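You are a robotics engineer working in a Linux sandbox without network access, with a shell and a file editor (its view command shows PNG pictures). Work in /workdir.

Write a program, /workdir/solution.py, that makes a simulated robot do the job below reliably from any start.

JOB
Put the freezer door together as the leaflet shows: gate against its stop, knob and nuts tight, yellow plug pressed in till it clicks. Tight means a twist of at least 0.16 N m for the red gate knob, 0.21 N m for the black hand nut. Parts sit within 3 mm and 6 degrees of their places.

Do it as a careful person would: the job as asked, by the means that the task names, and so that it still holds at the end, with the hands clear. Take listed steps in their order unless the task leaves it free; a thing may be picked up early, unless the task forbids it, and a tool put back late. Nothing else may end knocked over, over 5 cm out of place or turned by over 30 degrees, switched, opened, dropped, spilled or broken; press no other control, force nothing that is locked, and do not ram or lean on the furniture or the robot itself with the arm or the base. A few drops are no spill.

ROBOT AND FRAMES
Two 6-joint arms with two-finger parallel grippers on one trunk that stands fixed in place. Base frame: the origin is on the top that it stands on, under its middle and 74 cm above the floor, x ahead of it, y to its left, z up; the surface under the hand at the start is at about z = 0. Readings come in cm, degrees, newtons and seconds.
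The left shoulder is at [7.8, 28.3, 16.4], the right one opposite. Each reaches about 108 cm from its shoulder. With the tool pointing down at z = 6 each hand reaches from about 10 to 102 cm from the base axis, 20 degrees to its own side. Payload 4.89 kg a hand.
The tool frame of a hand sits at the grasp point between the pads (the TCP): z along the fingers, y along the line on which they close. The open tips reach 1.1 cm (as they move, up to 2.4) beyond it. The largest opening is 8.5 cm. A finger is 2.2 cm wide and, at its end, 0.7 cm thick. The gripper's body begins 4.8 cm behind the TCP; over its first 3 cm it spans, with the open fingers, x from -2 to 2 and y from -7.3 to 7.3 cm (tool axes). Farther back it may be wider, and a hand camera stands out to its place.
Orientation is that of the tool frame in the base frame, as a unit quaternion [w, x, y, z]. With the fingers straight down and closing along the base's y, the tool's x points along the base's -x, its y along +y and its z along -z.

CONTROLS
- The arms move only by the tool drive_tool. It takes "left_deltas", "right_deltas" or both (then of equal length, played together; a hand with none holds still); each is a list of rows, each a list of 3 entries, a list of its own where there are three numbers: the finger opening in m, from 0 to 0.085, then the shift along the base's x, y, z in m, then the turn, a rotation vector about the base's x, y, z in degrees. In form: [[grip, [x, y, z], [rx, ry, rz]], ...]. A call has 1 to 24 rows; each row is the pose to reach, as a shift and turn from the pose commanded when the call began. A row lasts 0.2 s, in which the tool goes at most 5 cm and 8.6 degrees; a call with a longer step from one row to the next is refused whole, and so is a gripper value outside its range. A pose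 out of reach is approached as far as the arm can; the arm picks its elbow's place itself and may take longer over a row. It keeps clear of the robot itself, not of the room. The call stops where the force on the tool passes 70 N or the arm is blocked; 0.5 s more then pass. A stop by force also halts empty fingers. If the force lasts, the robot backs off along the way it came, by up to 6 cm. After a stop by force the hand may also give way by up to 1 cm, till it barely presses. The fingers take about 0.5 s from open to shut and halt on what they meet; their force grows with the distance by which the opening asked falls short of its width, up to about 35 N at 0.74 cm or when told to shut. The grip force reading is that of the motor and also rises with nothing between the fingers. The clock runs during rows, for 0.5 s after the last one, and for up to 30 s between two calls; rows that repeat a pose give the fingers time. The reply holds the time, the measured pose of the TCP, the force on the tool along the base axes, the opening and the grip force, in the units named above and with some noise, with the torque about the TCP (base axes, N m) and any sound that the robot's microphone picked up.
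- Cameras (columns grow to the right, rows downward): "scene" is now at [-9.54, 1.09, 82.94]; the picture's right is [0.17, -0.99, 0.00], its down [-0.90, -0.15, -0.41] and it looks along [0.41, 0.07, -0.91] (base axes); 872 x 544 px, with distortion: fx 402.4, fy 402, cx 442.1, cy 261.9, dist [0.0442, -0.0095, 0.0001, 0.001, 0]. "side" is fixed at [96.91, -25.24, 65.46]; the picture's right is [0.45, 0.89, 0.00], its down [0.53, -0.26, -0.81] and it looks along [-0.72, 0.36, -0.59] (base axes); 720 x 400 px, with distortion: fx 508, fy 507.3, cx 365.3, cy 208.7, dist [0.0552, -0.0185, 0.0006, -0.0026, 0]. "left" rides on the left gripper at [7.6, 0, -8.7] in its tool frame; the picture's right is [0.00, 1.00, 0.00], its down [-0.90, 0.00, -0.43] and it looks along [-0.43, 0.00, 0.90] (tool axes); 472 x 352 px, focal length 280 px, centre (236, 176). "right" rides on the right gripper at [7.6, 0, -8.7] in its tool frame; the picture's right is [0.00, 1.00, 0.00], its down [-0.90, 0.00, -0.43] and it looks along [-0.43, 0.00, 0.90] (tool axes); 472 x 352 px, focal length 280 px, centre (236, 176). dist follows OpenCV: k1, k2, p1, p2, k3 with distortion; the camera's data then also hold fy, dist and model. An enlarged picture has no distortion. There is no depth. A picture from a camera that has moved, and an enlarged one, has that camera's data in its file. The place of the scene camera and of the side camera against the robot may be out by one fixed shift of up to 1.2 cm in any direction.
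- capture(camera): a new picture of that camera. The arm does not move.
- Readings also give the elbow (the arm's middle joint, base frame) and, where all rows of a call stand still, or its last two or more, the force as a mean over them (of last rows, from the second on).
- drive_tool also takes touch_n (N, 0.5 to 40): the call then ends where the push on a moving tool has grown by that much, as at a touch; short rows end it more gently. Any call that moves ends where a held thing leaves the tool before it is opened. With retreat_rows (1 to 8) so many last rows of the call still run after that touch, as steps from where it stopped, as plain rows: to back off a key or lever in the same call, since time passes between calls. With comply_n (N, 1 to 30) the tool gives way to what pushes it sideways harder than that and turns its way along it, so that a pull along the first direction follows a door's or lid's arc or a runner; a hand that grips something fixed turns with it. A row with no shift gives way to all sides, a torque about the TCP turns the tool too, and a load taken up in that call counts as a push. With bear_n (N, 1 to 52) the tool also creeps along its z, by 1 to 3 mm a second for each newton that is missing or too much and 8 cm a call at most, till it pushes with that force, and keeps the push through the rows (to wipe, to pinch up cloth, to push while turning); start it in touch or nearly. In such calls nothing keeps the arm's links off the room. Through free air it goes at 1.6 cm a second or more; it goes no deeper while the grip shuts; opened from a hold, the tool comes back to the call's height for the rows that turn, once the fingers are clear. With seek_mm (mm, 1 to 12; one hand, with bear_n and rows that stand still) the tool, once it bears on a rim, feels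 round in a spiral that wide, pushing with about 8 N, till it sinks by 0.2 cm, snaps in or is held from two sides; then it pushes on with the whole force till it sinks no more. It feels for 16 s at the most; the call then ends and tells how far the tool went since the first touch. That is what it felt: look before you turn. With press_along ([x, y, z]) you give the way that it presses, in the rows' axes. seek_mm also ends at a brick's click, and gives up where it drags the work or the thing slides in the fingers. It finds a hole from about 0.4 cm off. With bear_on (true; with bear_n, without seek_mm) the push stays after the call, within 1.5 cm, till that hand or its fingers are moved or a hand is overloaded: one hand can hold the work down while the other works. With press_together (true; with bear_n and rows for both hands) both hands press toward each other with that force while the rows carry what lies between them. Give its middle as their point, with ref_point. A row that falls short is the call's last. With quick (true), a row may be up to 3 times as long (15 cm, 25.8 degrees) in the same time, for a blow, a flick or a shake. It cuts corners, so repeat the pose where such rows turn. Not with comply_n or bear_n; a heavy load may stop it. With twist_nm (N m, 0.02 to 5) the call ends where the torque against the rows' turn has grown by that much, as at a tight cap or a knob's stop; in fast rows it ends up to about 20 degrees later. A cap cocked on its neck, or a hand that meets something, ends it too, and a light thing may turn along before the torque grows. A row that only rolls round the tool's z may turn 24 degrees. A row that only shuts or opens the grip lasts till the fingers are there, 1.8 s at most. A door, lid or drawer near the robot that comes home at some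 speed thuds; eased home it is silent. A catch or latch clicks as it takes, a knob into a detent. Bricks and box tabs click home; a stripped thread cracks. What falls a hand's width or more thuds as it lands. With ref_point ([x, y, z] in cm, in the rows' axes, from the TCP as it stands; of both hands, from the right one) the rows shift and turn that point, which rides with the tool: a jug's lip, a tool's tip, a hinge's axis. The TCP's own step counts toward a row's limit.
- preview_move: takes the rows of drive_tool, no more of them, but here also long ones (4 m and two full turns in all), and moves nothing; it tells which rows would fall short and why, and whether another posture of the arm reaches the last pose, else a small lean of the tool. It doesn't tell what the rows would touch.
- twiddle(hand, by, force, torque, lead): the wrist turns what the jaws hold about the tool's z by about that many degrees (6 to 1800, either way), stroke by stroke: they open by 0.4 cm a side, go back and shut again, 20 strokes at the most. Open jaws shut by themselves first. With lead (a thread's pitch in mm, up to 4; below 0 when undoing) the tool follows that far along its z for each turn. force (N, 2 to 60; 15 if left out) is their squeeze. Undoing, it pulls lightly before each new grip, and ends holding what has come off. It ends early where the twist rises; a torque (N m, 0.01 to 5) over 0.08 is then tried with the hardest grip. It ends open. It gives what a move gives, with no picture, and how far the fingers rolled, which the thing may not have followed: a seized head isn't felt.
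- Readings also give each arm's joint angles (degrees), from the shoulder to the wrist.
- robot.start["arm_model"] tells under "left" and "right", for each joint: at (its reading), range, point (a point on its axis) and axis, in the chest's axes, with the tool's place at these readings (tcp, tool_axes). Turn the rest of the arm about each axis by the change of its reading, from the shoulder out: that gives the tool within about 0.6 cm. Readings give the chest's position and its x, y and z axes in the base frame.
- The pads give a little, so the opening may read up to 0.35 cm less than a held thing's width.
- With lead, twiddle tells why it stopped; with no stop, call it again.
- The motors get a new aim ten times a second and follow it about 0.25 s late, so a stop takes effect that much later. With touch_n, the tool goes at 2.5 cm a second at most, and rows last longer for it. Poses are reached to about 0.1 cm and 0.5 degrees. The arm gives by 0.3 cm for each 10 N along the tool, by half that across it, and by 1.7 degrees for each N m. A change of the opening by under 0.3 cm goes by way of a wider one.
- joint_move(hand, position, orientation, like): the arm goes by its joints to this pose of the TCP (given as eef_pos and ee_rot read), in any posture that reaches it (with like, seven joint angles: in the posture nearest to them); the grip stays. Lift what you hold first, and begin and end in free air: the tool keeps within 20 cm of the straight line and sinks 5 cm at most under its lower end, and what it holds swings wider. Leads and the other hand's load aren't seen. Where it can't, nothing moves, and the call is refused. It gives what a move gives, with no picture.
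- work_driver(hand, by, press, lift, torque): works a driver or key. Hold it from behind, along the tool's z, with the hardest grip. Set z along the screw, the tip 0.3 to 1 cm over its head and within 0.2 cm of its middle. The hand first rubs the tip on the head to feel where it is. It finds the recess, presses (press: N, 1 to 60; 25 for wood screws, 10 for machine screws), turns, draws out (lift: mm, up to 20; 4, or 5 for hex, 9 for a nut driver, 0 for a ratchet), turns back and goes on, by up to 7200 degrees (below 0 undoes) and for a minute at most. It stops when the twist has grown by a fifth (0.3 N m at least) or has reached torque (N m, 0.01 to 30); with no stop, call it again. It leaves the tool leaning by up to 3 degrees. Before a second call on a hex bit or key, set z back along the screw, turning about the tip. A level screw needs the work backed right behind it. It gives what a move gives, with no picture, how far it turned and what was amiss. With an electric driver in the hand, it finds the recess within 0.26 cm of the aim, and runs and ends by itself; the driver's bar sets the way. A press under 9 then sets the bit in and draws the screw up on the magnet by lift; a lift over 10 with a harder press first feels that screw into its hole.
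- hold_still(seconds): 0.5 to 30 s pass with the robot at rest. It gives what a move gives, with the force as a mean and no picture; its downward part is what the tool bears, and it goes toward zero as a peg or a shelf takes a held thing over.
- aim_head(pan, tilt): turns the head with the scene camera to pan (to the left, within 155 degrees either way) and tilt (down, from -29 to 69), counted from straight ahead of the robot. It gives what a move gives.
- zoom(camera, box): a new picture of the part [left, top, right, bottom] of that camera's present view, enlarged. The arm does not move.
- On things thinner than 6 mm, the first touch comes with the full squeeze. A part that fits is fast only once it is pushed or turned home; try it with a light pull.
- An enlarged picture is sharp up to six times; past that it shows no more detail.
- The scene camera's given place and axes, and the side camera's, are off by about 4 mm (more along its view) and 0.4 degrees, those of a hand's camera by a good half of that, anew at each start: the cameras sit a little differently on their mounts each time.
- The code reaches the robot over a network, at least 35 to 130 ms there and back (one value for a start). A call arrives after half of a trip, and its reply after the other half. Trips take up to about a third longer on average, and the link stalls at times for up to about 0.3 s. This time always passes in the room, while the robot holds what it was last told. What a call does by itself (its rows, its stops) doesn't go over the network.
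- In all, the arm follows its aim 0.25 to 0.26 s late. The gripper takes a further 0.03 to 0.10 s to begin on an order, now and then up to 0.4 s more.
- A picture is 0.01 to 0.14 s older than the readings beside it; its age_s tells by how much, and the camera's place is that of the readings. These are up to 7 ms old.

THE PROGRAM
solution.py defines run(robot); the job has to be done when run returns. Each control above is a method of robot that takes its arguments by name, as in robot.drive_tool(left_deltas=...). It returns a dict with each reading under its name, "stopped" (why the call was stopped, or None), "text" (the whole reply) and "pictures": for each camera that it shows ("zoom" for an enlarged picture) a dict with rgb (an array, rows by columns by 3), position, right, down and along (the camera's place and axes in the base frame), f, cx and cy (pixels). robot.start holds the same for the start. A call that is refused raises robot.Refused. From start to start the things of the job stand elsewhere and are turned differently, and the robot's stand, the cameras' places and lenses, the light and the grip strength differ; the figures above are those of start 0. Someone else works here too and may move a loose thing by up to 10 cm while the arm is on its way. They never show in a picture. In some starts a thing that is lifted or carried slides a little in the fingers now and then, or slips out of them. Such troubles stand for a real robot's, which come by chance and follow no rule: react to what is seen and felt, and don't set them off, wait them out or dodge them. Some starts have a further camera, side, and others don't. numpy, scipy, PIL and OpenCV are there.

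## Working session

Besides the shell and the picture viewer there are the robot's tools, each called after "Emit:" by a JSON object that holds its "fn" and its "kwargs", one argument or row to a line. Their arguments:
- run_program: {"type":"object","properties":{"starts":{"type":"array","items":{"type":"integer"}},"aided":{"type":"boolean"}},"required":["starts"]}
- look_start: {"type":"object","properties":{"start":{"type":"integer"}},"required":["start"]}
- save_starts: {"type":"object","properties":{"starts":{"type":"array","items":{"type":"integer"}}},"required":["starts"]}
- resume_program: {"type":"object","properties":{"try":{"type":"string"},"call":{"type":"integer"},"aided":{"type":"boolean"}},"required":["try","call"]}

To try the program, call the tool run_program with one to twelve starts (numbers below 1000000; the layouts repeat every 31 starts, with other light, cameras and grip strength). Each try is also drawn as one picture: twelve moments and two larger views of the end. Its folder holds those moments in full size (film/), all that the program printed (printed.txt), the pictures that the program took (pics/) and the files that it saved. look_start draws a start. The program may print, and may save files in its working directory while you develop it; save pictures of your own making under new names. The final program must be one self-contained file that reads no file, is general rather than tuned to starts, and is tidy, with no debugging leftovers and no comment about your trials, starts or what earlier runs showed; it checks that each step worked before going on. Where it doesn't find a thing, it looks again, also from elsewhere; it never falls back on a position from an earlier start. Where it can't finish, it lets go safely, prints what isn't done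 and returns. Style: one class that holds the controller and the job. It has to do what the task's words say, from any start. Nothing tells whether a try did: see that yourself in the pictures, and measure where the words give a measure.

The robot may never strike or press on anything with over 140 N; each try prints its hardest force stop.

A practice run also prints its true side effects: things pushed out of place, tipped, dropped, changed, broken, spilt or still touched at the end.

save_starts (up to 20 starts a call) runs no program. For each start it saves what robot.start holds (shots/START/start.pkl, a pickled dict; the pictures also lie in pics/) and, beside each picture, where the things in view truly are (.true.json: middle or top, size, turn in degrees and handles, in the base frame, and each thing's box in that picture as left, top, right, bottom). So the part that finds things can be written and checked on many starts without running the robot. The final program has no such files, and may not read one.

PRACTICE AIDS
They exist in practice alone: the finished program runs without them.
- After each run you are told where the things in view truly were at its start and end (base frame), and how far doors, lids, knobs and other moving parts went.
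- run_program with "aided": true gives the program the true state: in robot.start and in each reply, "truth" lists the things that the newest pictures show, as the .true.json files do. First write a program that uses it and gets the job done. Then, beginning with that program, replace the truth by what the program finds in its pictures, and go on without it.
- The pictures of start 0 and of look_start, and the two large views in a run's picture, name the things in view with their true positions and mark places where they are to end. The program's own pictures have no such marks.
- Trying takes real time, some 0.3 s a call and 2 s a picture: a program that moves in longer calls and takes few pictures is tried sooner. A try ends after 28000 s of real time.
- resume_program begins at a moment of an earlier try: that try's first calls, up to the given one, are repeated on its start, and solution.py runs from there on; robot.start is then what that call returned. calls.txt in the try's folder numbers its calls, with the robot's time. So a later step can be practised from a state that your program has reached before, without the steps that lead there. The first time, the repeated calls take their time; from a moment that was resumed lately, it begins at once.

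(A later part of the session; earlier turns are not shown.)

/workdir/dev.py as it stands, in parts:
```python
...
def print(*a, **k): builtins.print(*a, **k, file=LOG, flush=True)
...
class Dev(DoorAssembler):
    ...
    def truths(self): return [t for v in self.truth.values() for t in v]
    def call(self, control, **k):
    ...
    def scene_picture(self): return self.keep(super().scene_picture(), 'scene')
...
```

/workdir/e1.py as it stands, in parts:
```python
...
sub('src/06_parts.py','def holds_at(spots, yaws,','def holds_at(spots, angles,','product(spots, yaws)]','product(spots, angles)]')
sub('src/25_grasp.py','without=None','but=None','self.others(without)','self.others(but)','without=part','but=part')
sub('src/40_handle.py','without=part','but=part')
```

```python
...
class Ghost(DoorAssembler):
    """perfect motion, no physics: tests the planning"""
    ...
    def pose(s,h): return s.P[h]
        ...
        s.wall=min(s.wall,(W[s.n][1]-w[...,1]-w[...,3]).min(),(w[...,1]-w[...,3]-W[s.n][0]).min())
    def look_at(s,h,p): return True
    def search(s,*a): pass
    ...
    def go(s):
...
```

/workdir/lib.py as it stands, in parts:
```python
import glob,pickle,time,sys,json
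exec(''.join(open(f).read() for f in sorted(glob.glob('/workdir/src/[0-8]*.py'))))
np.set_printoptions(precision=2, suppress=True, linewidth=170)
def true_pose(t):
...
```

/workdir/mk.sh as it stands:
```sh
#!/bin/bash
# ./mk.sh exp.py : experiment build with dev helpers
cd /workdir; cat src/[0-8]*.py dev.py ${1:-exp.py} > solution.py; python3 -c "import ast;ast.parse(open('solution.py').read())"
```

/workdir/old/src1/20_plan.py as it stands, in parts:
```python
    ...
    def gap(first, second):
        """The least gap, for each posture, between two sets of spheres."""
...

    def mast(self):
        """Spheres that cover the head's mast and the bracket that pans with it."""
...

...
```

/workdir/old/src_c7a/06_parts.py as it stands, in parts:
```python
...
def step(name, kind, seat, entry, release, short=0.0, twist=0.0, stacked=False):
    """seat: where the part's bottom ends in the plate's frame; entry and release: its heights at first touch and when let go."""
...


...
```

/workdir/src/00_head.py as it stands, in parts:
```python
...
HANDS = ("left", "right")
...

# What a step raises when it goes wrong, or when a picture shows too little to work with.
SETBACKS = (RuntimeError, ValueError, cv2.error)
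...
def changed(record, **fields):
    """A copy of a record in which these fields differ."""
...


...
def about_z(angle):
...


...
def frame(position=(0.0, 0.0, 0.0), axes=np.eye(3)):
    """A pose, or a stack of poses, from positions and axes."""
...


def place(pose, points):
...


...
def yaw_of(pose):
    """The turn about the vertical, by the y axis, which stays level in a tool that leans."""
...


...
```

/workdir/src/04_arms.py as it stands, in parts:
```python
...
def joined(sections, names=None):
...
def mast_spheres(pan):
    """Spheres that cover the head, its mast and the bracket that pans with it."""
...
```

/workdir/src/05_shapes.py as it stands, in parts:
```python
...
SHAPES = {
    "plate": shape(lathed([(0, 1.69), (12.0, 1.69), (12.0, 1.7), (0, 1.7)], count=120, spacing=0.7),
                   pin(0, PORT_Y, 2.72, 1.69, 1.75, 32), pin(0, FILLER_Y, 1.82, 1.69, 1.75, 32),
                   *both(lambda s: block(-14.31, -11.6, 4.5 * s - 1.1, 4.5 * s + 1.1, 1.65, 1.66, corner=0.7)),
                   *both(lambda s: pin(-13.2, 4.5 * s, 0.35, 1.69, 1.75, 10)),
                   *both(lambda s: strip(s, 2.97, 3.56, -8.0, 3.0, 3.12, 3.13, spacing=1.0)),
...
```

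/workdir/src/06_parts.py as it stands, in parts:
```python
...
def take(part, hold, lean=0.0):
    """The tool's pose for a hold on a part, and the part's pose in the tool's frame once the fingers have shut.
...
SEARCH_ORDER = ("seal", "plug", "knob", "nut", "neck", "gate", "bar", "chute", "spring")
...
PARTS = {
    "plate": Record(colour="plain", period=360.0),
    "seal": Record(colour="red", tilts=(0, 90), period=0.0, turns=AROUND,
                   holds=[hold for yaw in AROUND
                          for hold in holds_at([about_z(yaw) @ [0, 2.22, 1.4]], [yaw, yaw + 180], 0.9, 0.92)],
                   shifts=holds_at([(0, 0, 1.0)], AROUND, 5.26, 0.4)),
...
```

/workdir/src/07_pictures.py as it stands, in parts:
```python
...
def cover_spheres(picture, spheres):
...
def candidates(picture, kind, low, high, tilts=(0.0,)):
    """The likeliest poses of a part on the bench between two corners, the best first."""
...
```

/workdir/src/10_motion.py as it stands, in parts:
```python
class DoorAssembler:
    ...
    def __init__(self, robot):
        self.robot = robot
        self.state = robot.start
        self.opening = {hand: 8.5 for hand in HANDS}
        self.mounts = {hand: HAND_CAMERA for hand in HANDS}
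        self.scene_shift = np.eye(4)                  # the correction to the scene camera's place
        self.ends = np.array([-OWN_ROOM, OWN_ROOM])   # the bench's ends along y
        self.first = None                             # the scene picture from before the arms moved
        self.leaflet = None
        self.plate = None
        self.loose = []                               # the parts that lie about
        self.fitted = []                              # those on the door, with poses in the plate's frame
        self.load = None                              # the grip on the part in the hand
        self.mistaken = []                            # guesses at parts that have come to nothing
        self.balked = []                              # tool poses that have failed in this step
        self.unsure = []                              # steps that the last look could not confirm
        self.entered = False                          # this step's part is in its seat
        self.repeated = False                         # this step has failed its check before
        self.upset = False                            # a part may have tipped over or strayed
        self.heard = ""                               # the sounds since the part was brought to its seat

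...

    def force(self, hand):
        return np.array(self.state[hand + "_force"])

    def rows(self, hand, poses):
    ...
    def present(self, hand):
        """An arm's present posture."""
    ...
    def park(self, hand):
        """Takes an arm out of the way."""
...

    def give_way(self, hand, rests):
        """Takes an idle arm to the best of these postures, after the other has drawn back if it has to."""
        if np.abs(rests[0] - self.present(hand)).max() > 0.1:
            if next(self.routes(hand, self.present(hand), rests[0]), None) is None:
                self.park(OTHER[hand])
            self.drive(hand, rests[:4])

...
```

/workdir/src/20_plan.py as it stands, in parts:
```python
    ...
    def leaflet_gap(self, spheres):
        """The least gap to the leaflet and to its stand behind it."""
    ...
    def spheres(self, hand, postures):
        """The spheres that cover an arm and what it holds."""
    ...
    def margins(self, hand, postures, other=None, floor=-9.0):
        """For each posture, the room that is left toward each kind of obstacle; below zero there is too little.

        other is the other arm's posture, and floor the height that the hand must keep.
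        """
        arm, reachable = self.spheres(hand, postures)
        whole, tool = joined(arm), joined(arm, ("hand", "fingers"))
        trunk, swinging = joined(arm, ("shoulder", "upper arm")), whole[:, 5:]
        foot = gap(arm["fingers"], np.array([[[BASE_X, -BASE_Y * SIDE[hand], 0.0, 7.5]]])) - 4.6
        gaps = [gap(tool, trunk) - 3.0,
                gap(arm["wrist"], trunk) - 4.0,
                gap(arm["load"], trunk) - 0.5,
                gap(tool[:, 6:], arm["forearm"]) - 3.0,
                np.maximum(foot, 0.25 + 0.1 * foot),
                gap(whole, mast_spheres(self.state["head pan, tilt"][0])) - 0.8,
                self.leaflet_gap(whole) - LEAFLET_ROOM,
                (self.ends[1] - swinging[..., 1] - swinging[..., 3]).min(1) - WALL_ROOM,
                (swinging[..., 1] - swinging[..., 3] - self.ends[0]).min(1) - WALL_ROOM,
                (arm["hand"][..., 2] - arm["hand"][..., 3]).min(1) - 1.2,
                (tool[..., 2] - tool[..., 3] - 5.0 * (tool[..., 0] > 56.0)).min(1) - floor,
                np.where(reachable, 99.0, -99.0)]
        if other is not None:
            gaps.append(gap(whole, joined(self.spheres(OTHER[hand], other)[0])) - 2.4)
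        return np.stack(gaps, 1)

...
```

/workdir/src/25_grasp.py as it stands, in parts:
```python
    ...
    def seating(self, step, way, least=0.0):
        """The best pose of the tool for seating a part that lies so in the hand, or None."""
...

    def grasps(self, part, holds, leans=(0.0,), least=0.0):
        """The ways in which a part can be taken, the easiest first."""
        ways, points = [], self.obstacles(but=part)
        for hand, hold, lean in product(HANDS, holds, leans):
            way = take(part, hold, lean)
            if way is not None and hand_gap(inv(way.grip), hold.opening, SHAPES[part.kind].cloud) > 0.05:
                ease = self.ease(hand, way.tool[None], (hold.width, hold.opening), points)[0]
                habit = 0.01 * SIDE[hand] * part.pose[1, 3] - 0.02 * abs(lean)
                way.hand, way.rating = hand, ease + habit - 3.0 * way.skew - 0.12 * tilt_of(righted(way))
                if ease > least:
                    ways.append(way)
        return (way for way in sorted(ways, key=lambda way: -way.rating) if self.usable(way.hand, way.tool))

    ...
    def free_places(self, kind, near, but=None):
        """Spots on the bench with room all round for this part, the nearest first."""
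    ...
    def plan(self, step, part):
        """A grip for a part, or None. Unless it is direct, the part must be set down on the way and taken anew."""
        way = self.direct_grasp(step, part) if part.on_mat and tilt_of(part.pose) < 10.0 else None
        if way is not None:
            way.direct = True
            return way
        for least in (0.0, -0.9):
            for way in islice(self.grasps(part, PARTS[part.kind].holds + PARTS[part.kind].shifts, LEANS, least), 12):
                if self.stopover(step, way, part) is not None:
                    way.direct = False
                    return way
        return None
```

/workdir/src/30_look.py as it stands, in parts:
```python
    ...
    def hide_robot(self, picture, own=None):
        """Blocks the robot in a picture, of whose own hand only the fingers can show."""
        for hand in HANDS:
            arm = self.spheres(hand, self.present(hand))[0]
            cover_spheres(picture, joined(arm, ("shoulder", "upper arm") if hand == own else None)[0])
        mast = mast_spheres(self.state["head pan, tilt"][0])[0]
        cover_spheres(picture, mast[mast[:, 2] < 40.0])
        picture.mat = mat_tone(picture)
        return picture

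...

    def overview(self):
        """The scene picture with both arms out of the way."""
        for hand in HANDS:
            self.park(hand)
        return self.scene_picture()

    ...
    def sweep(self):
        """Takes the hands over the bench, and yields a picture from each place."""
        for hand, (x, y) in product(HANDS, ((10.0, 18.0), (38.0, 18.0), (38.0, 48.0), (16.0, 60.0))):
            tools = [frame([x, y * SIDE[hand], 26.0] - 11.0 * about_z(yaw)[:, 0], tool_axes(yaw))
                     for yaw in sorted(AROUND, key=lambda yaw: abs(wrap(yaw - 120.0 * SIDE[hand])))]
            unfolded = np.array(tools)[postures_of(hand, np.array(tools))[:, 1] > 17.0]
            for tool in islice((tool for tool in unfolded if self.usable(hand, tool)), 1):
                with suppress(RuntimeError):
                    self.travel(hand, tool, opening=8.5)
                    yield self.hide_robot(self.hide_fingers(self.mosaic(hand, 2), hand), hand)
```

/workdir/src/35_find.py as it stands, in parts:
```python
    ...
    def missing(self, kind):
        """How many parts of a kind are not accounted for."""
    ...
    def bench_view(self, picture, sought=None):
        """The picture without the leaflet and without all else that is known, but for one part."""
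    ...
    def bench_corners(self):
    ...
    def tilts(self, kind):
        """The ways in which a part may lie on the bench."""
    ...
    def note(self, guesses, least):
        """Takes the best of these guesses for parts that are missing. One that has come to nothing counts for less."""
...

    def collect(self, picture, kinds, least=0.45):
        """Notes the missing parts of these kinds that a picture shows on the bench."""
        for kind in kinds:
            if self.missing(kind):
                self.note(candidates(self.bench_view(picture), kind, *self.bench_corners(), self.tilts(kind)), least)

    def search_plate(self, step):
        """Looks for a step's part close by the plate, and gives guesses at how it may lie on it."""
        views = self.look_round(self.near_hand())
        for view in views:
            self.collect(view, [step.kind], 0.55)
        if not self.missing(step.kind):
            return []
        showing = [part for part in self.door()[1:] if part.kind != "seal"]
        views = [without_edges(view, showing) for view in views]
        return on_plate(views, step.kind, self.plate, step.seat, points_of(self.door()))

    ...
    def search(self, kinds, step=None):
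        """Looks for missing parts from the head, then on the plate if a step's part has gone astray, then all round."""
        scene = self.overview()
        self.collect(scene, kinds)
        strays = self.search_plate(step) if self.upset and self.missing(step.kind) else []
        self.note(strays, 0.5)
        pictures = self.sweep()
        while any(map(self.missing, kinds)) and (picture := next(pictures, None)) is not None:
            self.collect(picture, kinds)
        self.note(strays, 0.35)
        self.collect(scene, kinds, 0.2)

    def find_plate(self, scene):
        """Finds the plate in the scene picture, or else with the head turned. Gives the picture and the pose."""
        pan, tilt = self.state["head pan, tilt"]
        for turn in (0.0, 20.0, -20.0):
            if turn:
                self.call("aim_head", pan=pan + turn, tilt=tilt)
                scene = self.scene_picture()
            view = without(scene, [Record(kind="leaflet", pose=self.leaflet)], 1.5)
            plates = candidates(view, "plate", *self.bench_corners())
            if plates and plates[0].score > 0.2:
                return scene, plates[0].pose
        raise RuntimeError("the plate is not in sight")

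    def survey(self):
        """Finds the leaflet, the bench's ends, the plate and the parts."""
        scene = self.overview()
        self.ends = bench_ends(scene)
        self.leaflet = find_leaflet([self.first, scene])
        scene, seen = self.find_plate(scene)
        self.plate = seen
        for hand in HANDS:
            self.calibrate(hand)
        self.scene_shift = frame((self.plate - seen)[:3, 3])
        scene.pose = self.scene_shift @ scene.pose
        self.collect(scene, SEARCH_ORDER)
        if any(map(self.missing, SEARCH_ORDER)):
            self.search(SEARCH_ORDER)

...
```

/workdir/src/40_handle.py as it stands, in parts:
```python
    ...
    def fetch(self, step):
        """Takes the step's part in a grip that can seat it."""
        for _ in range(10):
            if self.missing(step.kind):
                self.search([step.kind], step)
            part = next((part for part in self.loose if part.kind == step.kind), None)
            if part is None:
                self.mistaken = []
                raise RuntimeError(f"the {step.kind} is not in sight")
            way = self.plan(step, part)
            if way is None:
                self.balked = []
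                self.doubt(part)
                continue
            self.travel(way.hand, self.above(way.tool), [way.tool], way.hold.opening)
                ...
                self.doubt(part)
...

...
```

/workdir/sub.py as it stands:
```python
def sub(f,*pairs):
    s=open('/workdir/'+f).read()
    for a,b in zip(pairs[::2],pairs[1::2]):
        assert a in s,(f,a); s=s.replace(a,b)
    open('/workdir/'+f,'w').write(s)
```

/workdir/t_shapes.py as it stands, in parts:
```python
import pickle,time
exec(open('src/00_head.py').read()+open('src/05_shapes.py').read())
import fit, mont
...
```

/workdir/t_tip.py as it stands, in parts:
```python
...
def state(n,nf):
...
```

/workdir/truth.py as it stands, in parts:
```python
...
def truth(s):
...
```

```bash
cd /workdir; cat > /tmp/p1.py <<'EOF'
import sys; sys.path.insert(0,'/workdir')
from sub import sub
sub('src/00_head.py',
'''# What a step raises when''',
'''# The turns of the head, from its pan at the start, that are tried when its mast hides something or is in the way.
HEAD_TURNS = (0.0, 50.0, -50.0)

# What a step raises when''')
sub('src/10_motion.py',
'''        self.scene_shift = np.eye(4) ''',
'''        self.straight = self.pan()                    # the head's pan at the start
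        self.mast = mast_spheres(self.pan())          # the mast, as the arms must keep clear of it
        self.scene_shift = np.eye(4) ''',
'''    def force(self, hand):
        return np.array(self.state[hand + "_force"])
''',
'''    def pan(self):
        return self.state["head pan, tilt"][0]
''',
'''    def give_way(self, hand, rests):''',
'''    def turn_head(self, turn):
        """Pans the head, whose mast and bracket swing with it, after both arms have made way."""
        pan = self.straight + turn
        if abs(pan - self.pan()) < 2.0:
            return
        self.mast = np.concatenate([mast_spheres(passed) for passed in np.linspace(self.pan(), pan, 8)], 1)
        try:
            for hand in HANDS:
                self.park(hand)
                if gap(joined(self.spheres(hand, self.present(hand))[0]), self.mast)[0] < 0.3:
                    raise RuntimeError("the head has no room to turn")
            self.call("aim_head", pan=pan, tilt=self.state["head pan, tilt"][1])
        finally:
            self.mast = mast_spheres(self.pan())

    def give_way(self, hand, rests):''')
sub('src/20_plan.py','gap(whole, mast_spheres(self.state["head pan, tilt"][0])) - 0.8','gap(whole, self.mast) - 0.8')
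sub('src/25_grasp.py',
'''    def grasps(self, part, holds,''',
'''    def can_seat(self, step):
        """Whether either hand has room to seat a step's part in any of its grips."""
        part = Record(kind=step.kind, pose=np.eye(4))
        return any(self.seating(step, changed(take(part, hold), hand=hand)) is not None
                   for hold, hand in product(PARTS[step.kind].holds, HANDS))

    def grasps(self, part, holds,''',
'''                    way.direct = False
                    return way
        return None
''',
'''                    way.direct = False
                    return way
        return None

    def choose_grip(self, step, part):
        """A grip for a part, or None. The head is turned if the grip needs the room that its bracket takes."""
        for turn in HEAD_TURNS:
            self.mast = mast_spheres(self.straight + turn)
            way = self.plan(step, part) if self.can_seat(step) else None
            self.mast = mast_spheres(self.pan())
            if way is not None:
                self.turn_head(turn)
                return way
        return None
''')
sub('src/30_look.py',
'''        mast = mast_spheres(self.state["head pan, tilt"][0])[0]
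        cover_spheres(picture, mast[mast[:, 2] < 40.0])''',
'''        cover_spheres(picture, self.mast[self.mast[..., 2] < 40.0])''',
'''    def overview(self):
        """The scene picture with both arms out of the way."""
        for hand in HANDS:
            self.park(hand)
''',
'''    def overview(self, turn=0.0):
        """The scene picture with the head so turned and both arms out of the way."""
        self.turn_head(turn)
        for hand in HANDS:
            self.park(hand)
''',
'''        """Takes the hands over the bench, and yields a picture from each place."""
''',
'''        """Turns the head to both sides, then takes the hands over the bench, and yields a picture from each place."""
        for turn in HEAD_TURNS[1:]:
            with suppress(RuntimeError):
                yield self.overview(turn)
        self.turn_head(0.0)
''')
sub('src/35_find.py',
'''    def collect(self, picture, kinds, least=0.45):
        """Notes the missing parts of these kinds that a picture shows on the bench."""
        for kind in kinds:
            if self.missing(kind):
                self.note(candidates(self.bench_view(picture), kind, *self.bench_corners(), self.tilts(kind)), least)
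''',
'''    def collect(self, pictures, kinds, least=0.45):
        """Notes the missing parts of these kinds that the pictures show on the bench."""
        for kind in filter(self.missing, kinds):
            self.note([guess for view in map(self.bench_view, pictures)
                       for guess in candidates(view, kind, *self.bench_corners(), self.tilts(kind))], least)
''',
'self.collect(view, [step.kind], 0.55)','self.collect([view], [step.kind], 0.55)',
'''        scene = self.overview()
        self.collect(scene, kinds)
        strays''','''        taken = [self.overview()]
        self.collect(taken, kinds)
        strays''',
'''            self.collect(picture, kinds)
        self.note(strays, 0.35)
        self.collect(scene, kinds, 0.2)
''','''            self.collect([picture], kinds)
            taken.append(picture)
        self.note(strays, 0.35)
        self.collect(taken, kinds, 0.2)
''',
'''        pan, tilt = self.state["head pan, tilt"]
        for turn in (0.0, 20.0, -20.0):
            if turn:
                self.call("aim_head", pan=pan + turn, tilt=tilt)
                scene = self.scene_picture()
''','''        for turn in HEAD_TURNS:
            if turn:
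                scene = self.overview(turn)
''',
'''        self.collect(scene, SEARCH_ORDER)
''','''        self.collect([scene], SEARCH_ORDER)
''')
sub('src/40_handle.py','way = self.plan(step, part)','way = self.choose_grip(step, part)',
'raise RuntimeError(f"the {step.kind} is not in sight")','raise RuntimeError(f"no {step.kind} that can be picked up is in sight")')
EOF
python3 /tmp/p1.py; grep -n "self.force(\|\.collect(" src/*.py dev.py exp*.py lib.py t_mos.py | head -30; cat lib.py; cat dev.py; cat exp.py
```

```text
src/35_find.py:47:            self.collect([view], [step.kind], 0.55)
src/35_find.py:60:        self.collect(taken, kinds)
src/35_find.py:65:            self.collect([picture], kinds)
src/35_find.py:68:        self.collect(taken, kinds, 0.2)
src/35_find.py:92:        self.collect([scene], SEARCH_ORDER)
dev.py:83:        elif what in ('touched', 'sought'): print(pre, (inv(self.plate @ a[0].seat) @ self.held().pose)[:3, 3], 'z%.2f' % self.held().pose[2, 3], self.force(self.load.hand), *[str(r['stopped'])[28:110] for r in a[1:]])
dev.py:86:            h = self.last; print('(%.0f F%.0f g%.0f M%.2f)' % (a[0], norm(self.force(h)), self.state[h + '_gripper_force'], self.twist(h)), end=' ')
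dev.py:93:        print('   BALK', reason, pose[:3, 3], 'at', self.pose(hand)[:3, 3], self.force(hand), re.sub(r'(left_|right_|chest|head pan|time_s).*\n?', '', self.state['text'])[:200]); super().balk(hand, pose, reason)
dev.py:104:            print('   NOHOLD', part.kind, 'left', (self.pose(h) - way.tool)[:3, 3], 'w', self.width(h), 'want', way.hold.width, 'F', self.force(h), 'M', self.state[h + '_moment'], self.near_truth(part.kind, part.pose))
import glob,pickle,time,sys,json
exec(''.join(open(f).read() for f in sorted(glob.glob('/workdir/src/[0-8]*.py'))))
np.set_printoptions(precision=2, suppress=True, linewidth=170)
def true_pose(t):
    k=t['name'].split()[-1]; c=np.array([*t['centre'][:2],0.])
    if k=='plate': return k,frame(c+about_z(t['yaw'])@[1.2,0,0],about_z(t['yaw']))
    if k=='leaflet': a=t['yaw']+90; return k,frame(c-9.65*about_z(a)[:,0],about_z(a))
    return k,frame(c,about_z(t['yaw']))
def offline(s):
    from truth import truth
    st=pickle.load(open(f'/workdir/shots/{s}/start.pkl','rb')); j=DoorAssembler(Record(start=st))
    j.leaflet=None
    for t in truth(s):
        k,P=true_pose(t)
        if k=='plate': j.plate=P
        elif k=='leaflet': j.leaflet=P
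        elif k!='carton': j.loose.append(Record(kind=k,pose=P,on_mat=True))
    if j.leaflet is None: j.leaflet=find_leaflet([j.first_picture()])
    return j
def load(f):
    f=f.replace('.jpg','.pkl'); d=pickle.load(open(f,'rb')); d['blocked']=(cv2.imdecode(d['blocked'],0)>0).astype(np.uint8)*255
    p=Record(**d,rgb=cv2.imread(f.replace('.pkl','.jpg'))[:,:,::-1].copy(),file=f); p.mat=mat_tone(p); return p
def ortho(p,x=(-45,95),y=(-100,100),res=.25,z=0,grid=10):
    X,Y=np.meshgrid(np.arange(x[1],x[0],-res),np.arange(y[1],y[0],-res),indexing='ij'); q=project(p,np.stack([X,Y,z+0*X],2)).astype(np.float32)
    rgb=p.rgb.copy(); rgb[p.blocked>0]//=2
    o=cv2.remap(rgb,q[...,0],q[...,1],cv2.INTER_LINEAR)[:,:,::-1].copy()
    if grid: o[(np.abs(wrap(X,grid))<res*1.1)&(np.abs(wrap(Y,grid))<res*1.1)]=(0,255,255)
    return o
def draw(p,things,im=None,col=(0,255,255),sc=1):
    if im is None:
        im=p.rgb[:,:,::-1].copy(); im[p.blocked>0]//=2; im=cv2.resize(im,None,fx=sc,fy=sc,interpolation=cv2.INTER_CUBIC)
    for t in things:
        for u in (edge_pixels(p,SHAPES[t.kind],t.pose)[1]+.5)*sc-.5:
            if np.abs(u).max()<5000: cv2.circle(im,(int(u[0]*16),int(u[1]*16)),12,col,-1,cv2.LINE_AA,4)
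    return im
def perr(kind,A,B):
    per=PARTS[kind].period; return (A-B)[:2,3],(wrap(yaw_of(A)-yaw_of(B),per) if per else 0.)


import time, pickle, re, builtins
LOG = open('log.txt', 'w')
def print(*a, **k): builtins.print(*a, **k, file=LOG, flush=True)
np.set_printoptions(precision=2, suppress=True, linewidth=170)
def true_pose(t):
    k=t['name'].split()[-1]; c=np.array([*t['centre'][:2],0.])
    if k=='plate': return k,frame(c+about_z(t['yaw'])@[1.2,0,0],about_z(t['yaw']))
    if k=='leaflet': a=t['yaw']+90; return k,frame(c-9.65*about_z(a)[:,0],about_z(a))
    return k,frame(c+UP*t['foot_top_z'][0],about_z(t['yaw']))
class Dev(DoorAssembler):
    show = False
    count = 0
    tag = ''
    calibrated = False
    def __init__(self, robot):
        super().__init__(robot); self.truth = {}; self.t0 = time.time(); self.learn(robot.start); self.ncalls = 0
    def learn(self, r):
        T = r.get('truth') or []
        for name in {t['name'] for t in T}:
            new = [t for t in T if t['name'] == name]
            old = [t for t in self.truth.get(name, []) if all(norm(np.subtract(t['centre'], n['centre'])) > 1.5 for n in new)]
            self.truth[name] = (new + old)[:2 if name.endswith(('nut', 'spring')) else 1]
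    def truths(self): return [t for v in self.truth.values() for t in v]
    def call(self, control, **k):
        self.ncalls += 1
        load, self.load = self.load, None
        try: r = super().call(control, **k)
        finally: self.load = load
        self.learn(r)
        if control == 'preview_move' and 'fall short' in r['text']: print('   PREVIEW', r['text'][:260].replace('\n', ' '))
        if 'left_eef_pos' in r:
            h = k.get('hand') or ('left' if 'left_deltas' in k else 'right')
            self.last = h
            extra = [l for l in r['text'].split('\n') if l and not l.startswith(('left_', 'right_', 'chest', 'head pan', 'time_s')) and 'joints allow' not in l and 'so far' not in l]
            extra = re.sub(r'; the commanded pose[^|]*| \((left|right) hand\)', '', ' | '.join(extra))[:300]
            if self.show or 'short' in extra or (extra and not any(o in k for o in ('touch_n', 'seek_mm', 'twist_nm'))):
                print('  ', self.ncalls, control[:5], h[0], {a: b for a, b in k.items() if 'deltas' not in a and a != 'hand'} or '', 't%.0f' % r['time_s'], r[h+'_eef_pos'], 'yaw%.1f' % yaw_of(self.pose(h)), 'F', r[h+'_force'], 'M', r[h+'_moment'], 'w', r[h+'_gripper_width'], r[h+'_gripper_force'], extra)
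            self.check_load()
        return r
    def keep(self, picture, cam, **more):
        self.count += 1; name = 'p%03d_%s_%s' % (self.count, cam, self.tag)
        cv2.imwrite(name + '.jpg', picture.rgb[:, :, ::-1], [cv2.IMWRITE_JPEG_QUALITY, 96, cv2.IMWRITE_JPEG_SAMPLING_FACTOR, cv2.IMWRITE_JPEG_SAMPLING_FACTOR_444])
        d = {k: v for k, v in vars(picture).items() if k not in ('rgb', 'layers', 'blocked')}
        pickle.dump(dict(d, blocked=cv2.imencode('.png', picture.blocked)[1], cam=cam, tag=self.tag, truth=self.truths(), call=self.ncalls, tools={h: self.pose(h) for h in HANDS}, widths={h: self.width(h) for h in HANDS}, mounts=dict(self.mounts), plate=self.plate, fitted=self.fitted, load=self.load, **more), open(name + '.pkl', 'wb'))
        picture.name = name
        return picture
    def scene_picture(self): return self.keep(super().scene_picture(), 'scene')
    def hand_picture(self, hand, *a, **k): return self.keep(super().hand_picture(hand, *a, **k), hand)
    def believe(self):
        self.loose = []
        for t in self.truths():
            k, P = true_pose(t)
            if k == 'plate': self.plate = P
            elif k == 'leaflet': self.leaflet = P
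            elif k != 'carton': self.loose.append(Record(kind=k, pose=P, on_mat=True))
    def near_truth(self, kind, pose):
        c = place(pose, SHAPES[kind].cloud); m = (c.min(0) + c.max(0)) / 2 if tilt_of(pose) > 8 else place(pose, SHAPES[kind].middle); T = [t for t in self.truths() if t['name'].endswith(kind)]
        if not T: return 'no truth'
        t = min(T, key=lambda t: norm(t['centre'] - m))
        return 'err%s yaw%.0f tilt%s' % (m - t['centre'], wrap(yaw_of(pose) - t['yaw'], PARTS[kind].period) if PARTS[kind].period else 0, t['tilt'])
    def trace(self, what, *a):
        pre = '%4d %-7s' % (self.ncalls, what)
        if what == 'look': print(pre, 's%.2f a%.2f v%.2f' % (a[0].score, a[1].agree, a[1].seen), a[1].pose[:2, 3], self.near_truth(a[1].kind, a[1].pose), *(['| saw %.0f' % tilt_of(a[1].pose), a[1].pose[:2, 2], ' '.join('%.0f:%.2f/%.2f' % (tilt_of(f.pose), f.score, f.agree) for f in a[2])] if len(a[2]) > 1 else []))
        elif what == 'plate': print(pre, 'a%.2f v%.2f' % (a[0].agree, a[0].seen), 'moved', (a[0].pose - self.plate)[:2, 3], '%.2f' % wrap(yaw_of(a[0].pose) - yaw_of(self.plate)))
        elif what == 'load':
            m = SHAPES[self.load.kind].middle
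            if len(a) > 1: pre += ' [z %.2f a%.2f]' % ((a[1].pose - self.load.grip)[2, 3], a[1].agree)
            print(pre, 'a%.2f v%.2f' % (a[0].agree, a[0].seen), 'd', place(a[0].pose, m) - place(self.load.grip, m), rotvec(a[0].pose[:3, :3] @ self.load.grip[:3, :3].T), 'w', self.width(self.load.hand), self.near_truth(self.load.kind, self.held().pose))
        elif what == 'gripped': h = self.load.hand; print(pre, 'a%.2f' % a[0].agree, (inv(self.pose(h)) @ a[0].pose - self.load.grip)[:3, 3], 'g%.0f' % self.state[h + '_gripper_force'], self.near_truth(self.load.kind, self.held().pose))
        elif what == 'dropped':
            print(pre, self.load.kind, 'at', self.held().pose[:3, 3], 'plate', self.plate[:2, 3])
        elif what == 'noted':
            if self.calibrated or a[0].score < .45: print(pre, a[0].kind, 's%.2f' % a[0].score, middle_of(a[0]), 'tilt%.0f' % tilt_of(a[0].pose), 'mat' if a[0].on_mat else 'plate', self.near_truth(a[0].kind, a[0].pose))
        elif what == 'calib': print(pre, 'a%.2f' % a[0].agree, a[0].mount[:3, 3])
        elif what == 'seated':
            st, r, n = a; seat = self.plate @ st.seat; print(pre, st.name, n, 's%.2f a%.2f v%.2f' % (r.score, r.agree, r.seen), (inv(seat) @ r.pose)[:3, 3], 'tilt%.1f' % tilt_of(r.pose))
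        elif what == 'TROUBLE':
            print(pre, repr(a[0]), '' if isinstance(a[0], RuntimeError) else __import__('traceback').format_exc())
        elif what == 'lifted':
            self.tag = self.load.kind + '_' + what; p = self.hand_picture(self.load.hand); self.tag = self.load.kind
        elif what in ('touched', 'sought'): print(pre, (inv(self.plate @ a[0].seat) @ self.held().pose)[:3, 3], 'z%.2f' % self.held().pose[2, 3], self.force(self.load.hand), *[str(r['stopped'])[28:110] for r in a[1:]])
        elif what == 'pushed': print(pre, (inv(self.plate) @ self.pose(a[0]))[:3, 3])
        elif what == 'stroke':
            h = self.last; print('(%.0f F%.0f g%.0f M%.2f)' % (a[0], norm(self.force(h)), self.state[h + '_gripper_force'], self.twist(h)), end=' ')
        elif what == 'twists': print(pre, np.array(a[0]))
        elif what == 'inspect':
            st, p = a; seat = self.plate @ st.seat
            print(pre, st.name, self.near_truth(st.kind, seat), self.heard, 't%.0f real%.0f' % (self.state['time_s'], time.time() - self.t0))
        else: print(pre, *a)
    def balk(self, hand, pose, reason):
        print('   BALK', reason, pose[:3, 3], 'at', self.pose(hand)[:3, 3], self.force(hand), re.sub(r'(left_|right_|chest|head pan|time_s).*\n?', '', self.state['text'])[:200]); super().balk(hand, pose, reason)
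    def survey(self):
        super().survey(); self.calibrated = True; print('survey ends', self.ends, 'shift', self.scene_shift[:2, 3], [(q.kind, round(q.score, 2)) for q in self.loose if q.score < .45], [k for k in SEARCH_ORDER if self.missing(k)],
            [(q.kind, q.pose[:2, 3]) for q in self.loose if min([distance(q.pose, true_pose(t)[1]) for t in self.truths() if t['name'].endswith(q.kind)], default=0) > 1.5])
    def assemble(self, step):
        self.tag = step.kind; return super().assemble(step)
    def pick(self, way, part):
        print('%4d PICK' % self.ncalls, part.kind, way.hand, 'lean%.0f' % way.lean, 'w%.1f' % way.hold.width, 'tilt%.0f' % tilt_of(part.pose), '' if way.direct else 'shift'); return super().pick(way, part)
    def take_hold(self, way, part):
        ok = super().take_hold(way, part); h = way.hand
        if not ok:
            print('   NOHOLD', part.kind, 'left', (self.pose(h) - way.tool)[:3, 3], 'w', self.width(h), 'want', way.hold.width, 'F', self.force(h), 'M', self.state[h + '_moment'], self.near_truth(part.kind, part.pose))
            self.tag = part.kind + '_nohold'; self.hand_picture(h); self.tag = part.kind
        return ok
def run(robot):
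    d = Dev(robot); d.work()
```

```bash
cd /workdir; cat > /tmp/p2.py <<'EOF'
import sys; sys.path.insert(0,'/workdir')
from sub import sub
sub('dev.py',"    def truths(self):","    def force(self, hand): return np.array(self.state[hand + '_force'])\n    def turn_head(self, turn):\n        p = self.pan(); super().turn_head(turn)\n        if abs(p - self.pan()) > 1: print('%4d HEAD' % self.ncalls, turn, self.state['head pan, tilt'], 'real%.0f' % (time.time() - self.t0))\n    def truths(self):")
sub('ghost.py',"    def look_at(s,h,p)","    def call(s,c,**k):\n        assert c=='aim_head'; s.state=dict(s.state); s.state['head pan, tilt']=[k['pan'],k['tilt']]; s.out.append('H%.0f'%(k['pan']-s.straight))\n    def look_at(s,h,p)")
EOF
python3 /tmp/p2.py; ./final.sh; (timeout 280 ./py ghost.py - 21 15 3 > /tmp/g1.txt &  timeout 280 ./py ghost.py - 26 24 0 > /tmp/g2.txt; wait); cat /tmp/g1.txt /tmp/g2.txt
```

```text
unused {None, '__init__', 'run'} 1961 lines
21 [-68.  64.] r l l r r-20 r l l l H50 r H0 l r rows 523 wall5.7 8s
15 [-62.  70.] r l l r r-35 r l r-50 l l l l r rows 555 wall4.6 9s
3 [-71.  61.] r r l r-35 l r r-35 r l l l l r rows 594 wall5.0 8s
26 [-52.  79.] r l-20 l r l l l-50 l l l l l r rows 598 wall4.5 8s
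24 [-61.  70.] r l-20 r l l l r l l l r r rows 510 wall6.0 6s
0 [-52.  80.] r r l l l l l l l l r l rows 507 wall4.8 6s
```

```bash
cd /workdir; cat > t_pl.py <<'EOF'
from lib import *
from truth import truth
for n in range(31):
    T=[true_pose(t) for t in truth(n)]; P=[p for k,p in T if k=='plate']; L=[p for k,p in T if k=='leaflet']
    print(n,P[0][:2,3].round(1) if P else None,'%.0f'%yaw_of(P[0]) if P else '',L[0][:2,3].round() if L else None,'%.0f'%yaw_of(L[0]) if L else '')
EOF
./py t_pl.py; grep -n "PIN_Y\|FILLER_Y\|PORT_Y" src/05_shapes.py | head -3
```

```text
0 [32.2 14.6] -87 [55. 14.] -0
1 [30.5 -3.4] -89 [53. -2.] -0
2 [30.7  3.6] -2 None 
3 [29.5 -7.3] -95 [ 48. -14.] -3
4 [23.2  2.1] 179 [53.  6.] -5
5 [31.7 -0.5] 9 [ 53. -11.] -0
6 [34.4 -5.2] -86 [54. -4.] 5
7 [30.6  3.3] -89 [52.  5.] -9
8 [29.2  0.2] -91 [ 52. -11.] 7
9 [30. -6.] -90 [54. -6.] -0
10 [37.5  6.1] 83 [55.  1.] 2
11 [25.  -5.8] 180 [ 53. -11.] 5
12 [28.8 -7.1] -90 [48. -5.] 5
13 [28.1 -4.1] 93 [48.  0.] 7
14 [33.2 -7.2] -85 [ 54. -18.] -0
15 [30.  4.] -90 [53. -0.] 2
16 [28.5 10.1] -97 [50. 16.] 1
17 [25.4  2.1] -93 [53. 13.] -5
18 [25.  -4.8] -90 [46. -6.] -9
19 [25.  4.] -90 [49. 10.] 6
20 [29.3 -1.1] -92 [53. -6.] -1
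21 [25. -1.] -90 [42.  8.] -1
22 [30.6 -4. ] -179 [54. -7.] -4
23 [32.1  3.5] -92 [ 54. -10.] 5
24 [32.   2.8] -95 [55.  0.] 1
25 [29.7 11.2] -94 [47. 16.] -5
26 [33.  16.3] -93 [51.  6.] 8
27 [30. 14.] -90 [53. 18.] -9
28 [26.3 -1.1] -93 [49. -3.] -0
29 [26.4  6.2] -178 [51.  2.] -2
30 [30.8  7.5] -173 [52.  1.] 3
59:STUD_X, PORT_Y, FILLER_Y, PIN_X, PIN_Y, GATE_Y, KNOB_Y = 5.3, -4.8, 8.2, 3.5, -9.8, -3.5, 3.2
64:                   pin(0, PORT_Y, 2.72, 1.69, 1.75, 32), pin(0, FILLER_Y, 1.82, 1.69, 1.75, 32),
70:                   *both(lambda s: pin(STUD_X * s, PORT_Y, 0.38, 3.2, 8.0, 10)),
```

```bash
cd /workdir; cat > ghost2.py <<'EOF'
from ghost import *
for seed in map(int,sys.argv[1:]):
    r=np.random.default_rng(seed); n=int(r.choice([21,18,19,28,13,12,4,11,17,3])); g=Ghost(n)
    yaw=r.choice([-90,-90,90,0,180])+r.uniform(-8,8); x=r.uniform(23,28); y=r.uniform(-7,9)
    g.plate=frame([x,y,0],about_z(yaw)); lx=x+(r.uniform(17,22) if abs(abs(yaw)-90)<20 else r.uniform(21,26))
    g.leaflet=frame([lx,y+r.uniform(-10,10),0],about_z(r.uniform(-9,9)))
    pc=place(g.plate,SHAPES['plate'].cloud)[:,:2]
    for p in g.loose:
        R=SHAPES[p.kind].radius
        if norm(pc-p.pose[:2,3],axis=1).min()<R+2 or g.leaflet_gap(np.array([[[*p.pose[:2,3],2,R]]]))[0]<3:
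            S=g.free_places(p.kind,p.pose[:3,3],but=p); p.pose[:3,3]=S[0]
    t0=time.time()
    try: g.go()
    except RuntimeError as e: g.out.append(f'FAIL {e}')
    print(seed,n,'plate %.0f %.0f %.0f'%(x,y,yaw),'leaf',g.leaflet[:2,3].round(),*g.out[1:],'rows',g.nrows,'%.0fs'%(time.time()-t0),flush=True)
EOF
(timeout 170 ./py ghost2.py $(seq 1 14) > /tmp/g1.txt 2>&1 &  timeout 170 ./py ghost2.py $(seq 21 34) > /tmp/g2.txt 2>&1; wait); cat /tmp/g1.txt /tmp/g2.txt
```

```text
1 13 plate 24 8 97 leaf [42.  7.] r r r r-35 r l l l l l r-50 r r rows 556 19s
2 17 plate 27 -6 -93 leaf [47. -1.] r l l l l r r l l r r rows 480 6s
3 17 plate 27 2 -94 leaf [44.  1.] r l l l l r r l r r r rows 479 6s
4 11 plate 28 -6 180 leaf [52. -8.] l r r l l l r r r r-20 l r rows 569 8s
5 4 plate 26 -2 185 leaf [47. -5.] l l-35 r r l l l l l l r r rows 498 7s
6 13 plate 25 -1 87 leaf [47.  2.] r r r r-35 r l l l l l r-50 l r rows 536 9s
7 3 plate 27 -3 6 leaf [49.  4.] r r l r-35 l r r l l l l r rows 607 8s
8 11 plate 25 6 -82 leaf [46.  3.] l r l l l r r r l r-20 l r rows 641 8s
9 13 plate 26 5 177 leaf [51. 14.] r r r r-35 r l l l l l r-50 l r rows 536 9s
10 11 plate 27 -5 175 leaf [ 51. -12.] l r r l l l r r r r-20 l r rows 572 10s
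11 18 plate 26 -7 -90 leaf [44.  2.] r l-50 r l l l r r l l l l-20 l r rows 644 17s
12 4 plate 24 -4 -83 leaf [ 43. -10.] l l-35 r r l l l l l r r r rows 522 10s
13 17 plate 27 -3 186 leaf [48.  6.] r l l l l r r l r r r rows 476 9s
14 18 plate 27 7 178 leaf [51.  8.] r l-50 r r l l r r l l l l-20 r r rows 635 17s
21 28 plate 27 -6 2 leaf [51.  4.] l r r r l r r l l l r r rows 555 10s
22 11 plate 23 3 -95 leaf [43. 13.] l r l l l r r r l-35 r r-20 l r rows 680 10s
23 21 plate 24 -5 2 leaf [48.  2.] r l l r r l l l r l r rows 505 7s
24 28 plate 26 1 -92 leaf [46.  2.] l r r r l r r l l l r r rows 520 8s
25 12 plate 24 -1 -98 leaf [41. -7.] r r l20 l l l r l r H50 l H0 r r rows 551 7s
26 17 plate 23 4 86 leaf [44.  5.] r l l l l r r l r r r rows 525 6s
27 21 plate 24 -2 -3 leaf [49.  4.] r l l r r l l l r l r rows 497 6s
28 4 plate 27 -6 186 leaf [ 48. -10.] l l-35 r r l l l l l l r r rows 501 7s
29 3 plate 26 -3 -90 leaf [ 43. -12.] r r l r-35 l r r l l l l r rows 558 8s
30 18 plate 23 2 -91 leaf [44. 10.] r l-50 r l l l r r l l H50 l H0 l-20 l r rows 672 12s
31 12 plate 26 1 173 leaf [51. -9.] r r l l l r30 r l r l r r rows 632 10s
32 17 plate 25 -2 -89 leaf [45.  8.] r l l l l r r l r r r rows 468 9s
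33 17 plate 28 -3 91 leaf [47. -6.] r l l l l r r l l r r rows 482 9s
34 21 plate 24 3 -84 leaf [44.  9.] r l l r r l l l H50 l-35 r H0 l r rows 538 10s
```

```bash
cd /workdir; ./mk.sh && ./py lint.py
```

```text
{'call', 'assemble', '__init__', 'pick', 'balk', 'take_hold', 'trace', 'survey', 'scene_picture', 'hand_picture', 'turn_head'}
DoorAssembler clash set() undefined set()
Dev clash set() undefined set()
{'leaflet', 'plate', 'loose', 'load'}
unknown set() unused {'run'}
```

Emit:
{"fn": "run_program", "kwargs": {
  "starts": [21,26],
  "aided": true
}}

```text
start 21: the program ran to its end; ended at 751 s after 495 calls; force stops 0; side effects: none; picture: runs/045_start21/film.png
truly, at the start (base frame, cm): round steel door plate middle [25.0, 0.2, 4.0], turned -90.0 degrees; red port seal middle [13.6, 27.5, 0.8], turned 123.0 degrees; white slide gate middle [27.5, 27.4, 1.8], turned -105.0 degrees; pressure bar middle [44.5, -27.9, 0.6], turned 86.0 degrees; gate spring middle [44.8, -16.3, 1.0], turned -22.0 degrees; gate spring middle [25.9, -38.6, 1.0], turned 47.0 degrees; steel chute middle [19.6, 17.9, 2.5], turned 179.0 degrees; steel filler neck middle [14.4, -19.5, 2.4], turned 76.0 degrees; black hand nut middle [30.3, -38.6, 0.9], turned -177.0 degrees; black hand nut middle [25.6, -28.5, 0.9], turned 126.0 degrees; red gate knob middle [35.3, 17.6, 1.5], turned -27.0 degrees; yellow filler plug middle [33.4, -23.3, 1.4], turned 176.0 degrees; door leaflet middle [51.8, 8.2, 13.3], turned -91.0 degrees
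truly, at the end (base frame, cm): round steel door plate middle [25.0, 0.3, 4.0], turned -90.0 degrees; red port seal middle [20.1, -0.9, 1.8], turned 125.0 degrees; white slide gate middle [21.6, -0.9, 4.4], turned -91.0 degrees; pressure bar middle [20.1, -0.9, 3.8], turned 90.0 degrees; gate spring middle [20.1, -6.3, 5.4], turned -50.0 degrees; gate spring middle [20.2, 4.4, 5.4], turned 15.0 degrees; steel chute middle [15.1, -0.8, 4.2], turned -90.0 degrees; steel filler neck middle [33.1, -1.0, 3.5], turned 105.0 degrees; black hand nut middle [20.2, 4.4, 7.3], turned 150.0 degrees; black hand nut middle [20.1, -6.2, 7.3], turned 69.0 degrees; red gate knob middle [24.8, -1.0, 6.7], turned -50.0 degrees; yellow filler plug middle [33.1, -1.0, 6.6], turned -155.0 degrees

start 26: the program ran to its end; ended at 994 s after 673 calls; force stops 0; side effects: none; picture: runs/045_start26/film.png
truly, at the start (base frame, cm): round steel door plate middle [33.1, 17.5, 4.0], turned -93.0 degrees; red port seal middle [4.5, 21.9, 0.8], turned 141.0 degrees; white slide gate middle [25.0, 53.2, 1.8], turned 126.0 degrees; pressure bar middle [37.2, -23.6, 0.6], turned 147.0 degrees; gate spring middle [18.8, -13.5, 1.0], turned -92.0 degrees; gate spring middle [8.3, 1.8, 1.0], turned 103.0 degrees; steel chute middle [46.7, 37.9, 2.5], turned 45.0 degrees; steel filler neck middle [24.9, -7.6, 2.4], turned 19.0 degrees; black hand nut middle [26.9, -26.0, 0.9], turned 31.0 degrees; black hand nut middle [34.0, -11.1, 0.9], turned 54.0 degrees; red gate knob middle [26.2, 42.4, 1.5], turned 176.0 degrees; yellow filler plug middle [34.8, -3.7, 1.4], turned 158.0 degrees; glove carton middle [68.0, 61.0, 6.0], turned -95.0 degrees; door leaflet middle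 [60.4, 6.9, 13.3], turned -82.0 degrees
truly, at the end (base frame, cm): round steel door plate middle [33.0, 17.5, 4.0], turned -93.0 degrees; red port seal middle [28.2, 16.6, 1.8], turned 140.0 degrees; white slide gate middle [29.5, 16.5, 4.4], turned -94.0 degrees; pressure bar middle [28.1, 16.6, 3.8], turned 86.0 degrees; gate spring middle [28.4, 21.9, 5.4], turned -67.0 degrees; gate spring middle [27.9, 11.3, 5.4], turned 134.0 degrees; steel chute middle [23.1, 16.9, 4.2], turned -93.0 degrees; steel filler neck middle [41.1, 15.9, 3.5], turned 46.0 degrees; black hand nut middle [28.4, 21.9, 7.3], turned 50.0 degrees; black hand nut middle [27.8, 11.3, 7.3], turned 25.0 degrees; red gate knob middle [32.7, 16.3, 6.7], turned 180.0 degrees; yellow filler plug middle [41.1, 15.9, 6.6], turned -175.0 degrees
```

```bash
cd /workdir; for s in 21 26; do echo == $s; grep -v "plate  \|load  \|touched\|gripped\|calib" runs/045_start$s/log.txt | cut -c1-200 | grep "HEAD\|TROUBLE\|BALK\|PICK\|noted\|doubt\|survey\|tight\|door\|inspect\|Setback\|PREVIEW\|aim"; done
```

```text
== 21
survey ends [-68.  64.] shift [-1.    0.72] [] [] []
  42 PICK seal right lean0 w0.9 tilt0 
  62 inspect seal err[-0.03  0.11 -0.01] yaw0 tilt0  t80 real114
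  65 PICK gate left lean0 w3.2 tilt0 
  88 inspect gate err[-0.07 -0.01  0.  ] yaw-0 tilt0  t113 real158
  91 PICK knob left lean0 w2.9 tilt0 
The knob is tightened to 0.26 N m.
 157 inspect knob err[-0.1  -0.03 -0.05] yaw0 tilt0  t240 real303
 160 PICK bar right lean0 w2.2 tilt0 
 184 inspect bar err[0.08 0.01 0.04] yaw0 tilt0  t274 real337
 187 PICK spring right lean20 w1.4 tilt0 shift
 207 PICK spring right lean0 w1.4 tilt0 
 227 inspect first spring err[-0.03  0.1   0.01] yaw0 tilt0  t325 real401
 233 PICK spring left lean0 w1.4 tilt0 
 255 inspect second spring err[ 0.02 -0.02  0.01] yaw0 tilt0  t361 real448
 258 PICK nut left lean0 w3.1 tilt0 
The first nut is tightened to 0.42 N m.
 332 inspect first nut err[-0.04  0.06 -0.01] yaw21 tilt0  t501 real678
 335 PICK nut left lean0 w3.1 tilt0 
The second nut is tightened to 0.31 N m.
 400 inspect second nut err[-0.   -0.01 -0.01] yaw-0 tilt0  t627 real841
 405 HEAD 50.0 [54.4, 67.0] real845
 408 PICK chute right lean0 w0.3 tilt0 
 428 inspect chute err[ 0.02 -0.13 -0.04] yaw-0 tilt0  t663 real872
 431 HEAD 0.0 [4.5, 66.9] real876
 434 PICK neck left lean0 w4.3 tilt0 
 454 inspect neck err[ 0.05  0.01 -0.03] yaw0 tilt0  t699 real902
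 457 PICK plug right lean0 w1.8 tilt0 
 481 inspect plug err[ 0.03  0.05 -0.07] yaw0 tilt0 : snap t733 real939
The door is assembled.
== 26
  54 HEAD 50.0 [67.5, 61.6] real103
  64 HEAD -50.0 [-32.5, 61.6] real122
  74 HEAD 0.0 [17.5, 61.6] real140
 105 noted   spring s0.40 [8.32 1.7  0.97] tilt0 mat err[ 0.02 -0.1  -0.03] yaw0 tilt0
survey ends [-52.  79.] shift [0.01 0.08] [('spring', 0.4)] [] []
 112 PICK seal right lean0 w0.9 tilt0 
   BALK the fingers did not close on the seal [ 6.75 21.81  3.32] at [ 6.72 21.79  3.2 ] [ 0.1  0.2 -0.4] right joints allow a turn about the tool's z of: [180.0, -160.0]
 120 TROUBLE RuntimeError('the fingers did not close on the seal') 
Setback: the fingers did not close on the seal.
 133 PICK seal right lean0 w0.9 tilt0 
 148 TROUBLE RuntimeError('the right hand met something on its way') 
Setback: the right hand met something on its way.
 165 inspect seal err[-0.1   0.02 -0.02] yaw0 tilt0  t183 real253
 169 PICK gate left lean-20 w5.8 tilt0 shift
 193 PICK gate left lean0 w3.2 tilt0 
 216 inspect gate err[-0.07 -0.   -0.  ] yaw0 tilt0  t262 real323
 222 PICK knob right lean0 w2.9 tilt0 
The knob is tightened to 0.30 N m.
 290 inspect knob err[-0.1   0.   -0.05] yaw0 tilt0  t403 real500
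 296 PICK bar left lean0 w2.2 tilt0 
 320 inspect bar err[ 0.02 -0.08  0.04] yaw1 tilt0  t446 real543
 323 PICK spring left lean-50 w1.4 tilt0 shift
 343 PICK spring left lean0 w1.4 tilt0 
 365 inspect first spring err[-0.07  0.07  0.  ] yaw0 tilt0  t500 real610
 381 PICK spring left lean0 w1.4 tilt0 
 405 inspect second spring err[-0.   -0.04  0.  ] yaw0 tilt0  t548 real671
 408 PICK nut left lean0 w3.1 tilt0 
The first nut is tightened to 0.35 N m.
 482 inspect first nut err[-0.03 -0.04 -0.01] yaw2 tilt0  t692 real859
 485 PICK nut left lean0 w3.1 tilt0 
The second nut is tightened to 0.35 N m.
 574 inspect second nut err[ 0.03  0.01 -0.01] yaw-23 tilt0  t862 real1136
 577 PICK chute left lean0 w0.3 tilt0 
 602 inspect chute err[ 0.02 -0.02 -0.04] yaw0 tilt0  t899 real1191
 605 PICK neck left lean0 w4.3 tilt0 
 629 inspect neck err[ 0.08  0.09 -0.04] yaw0 tilt0  t933 real1244
 632 PICK plug right lean0 w1.8 tilt0 
 656 inspect plug err[-0.   -0.03 -0.07] yaw0 tilt0 : snap t970 real1292
The door is assembled.
```

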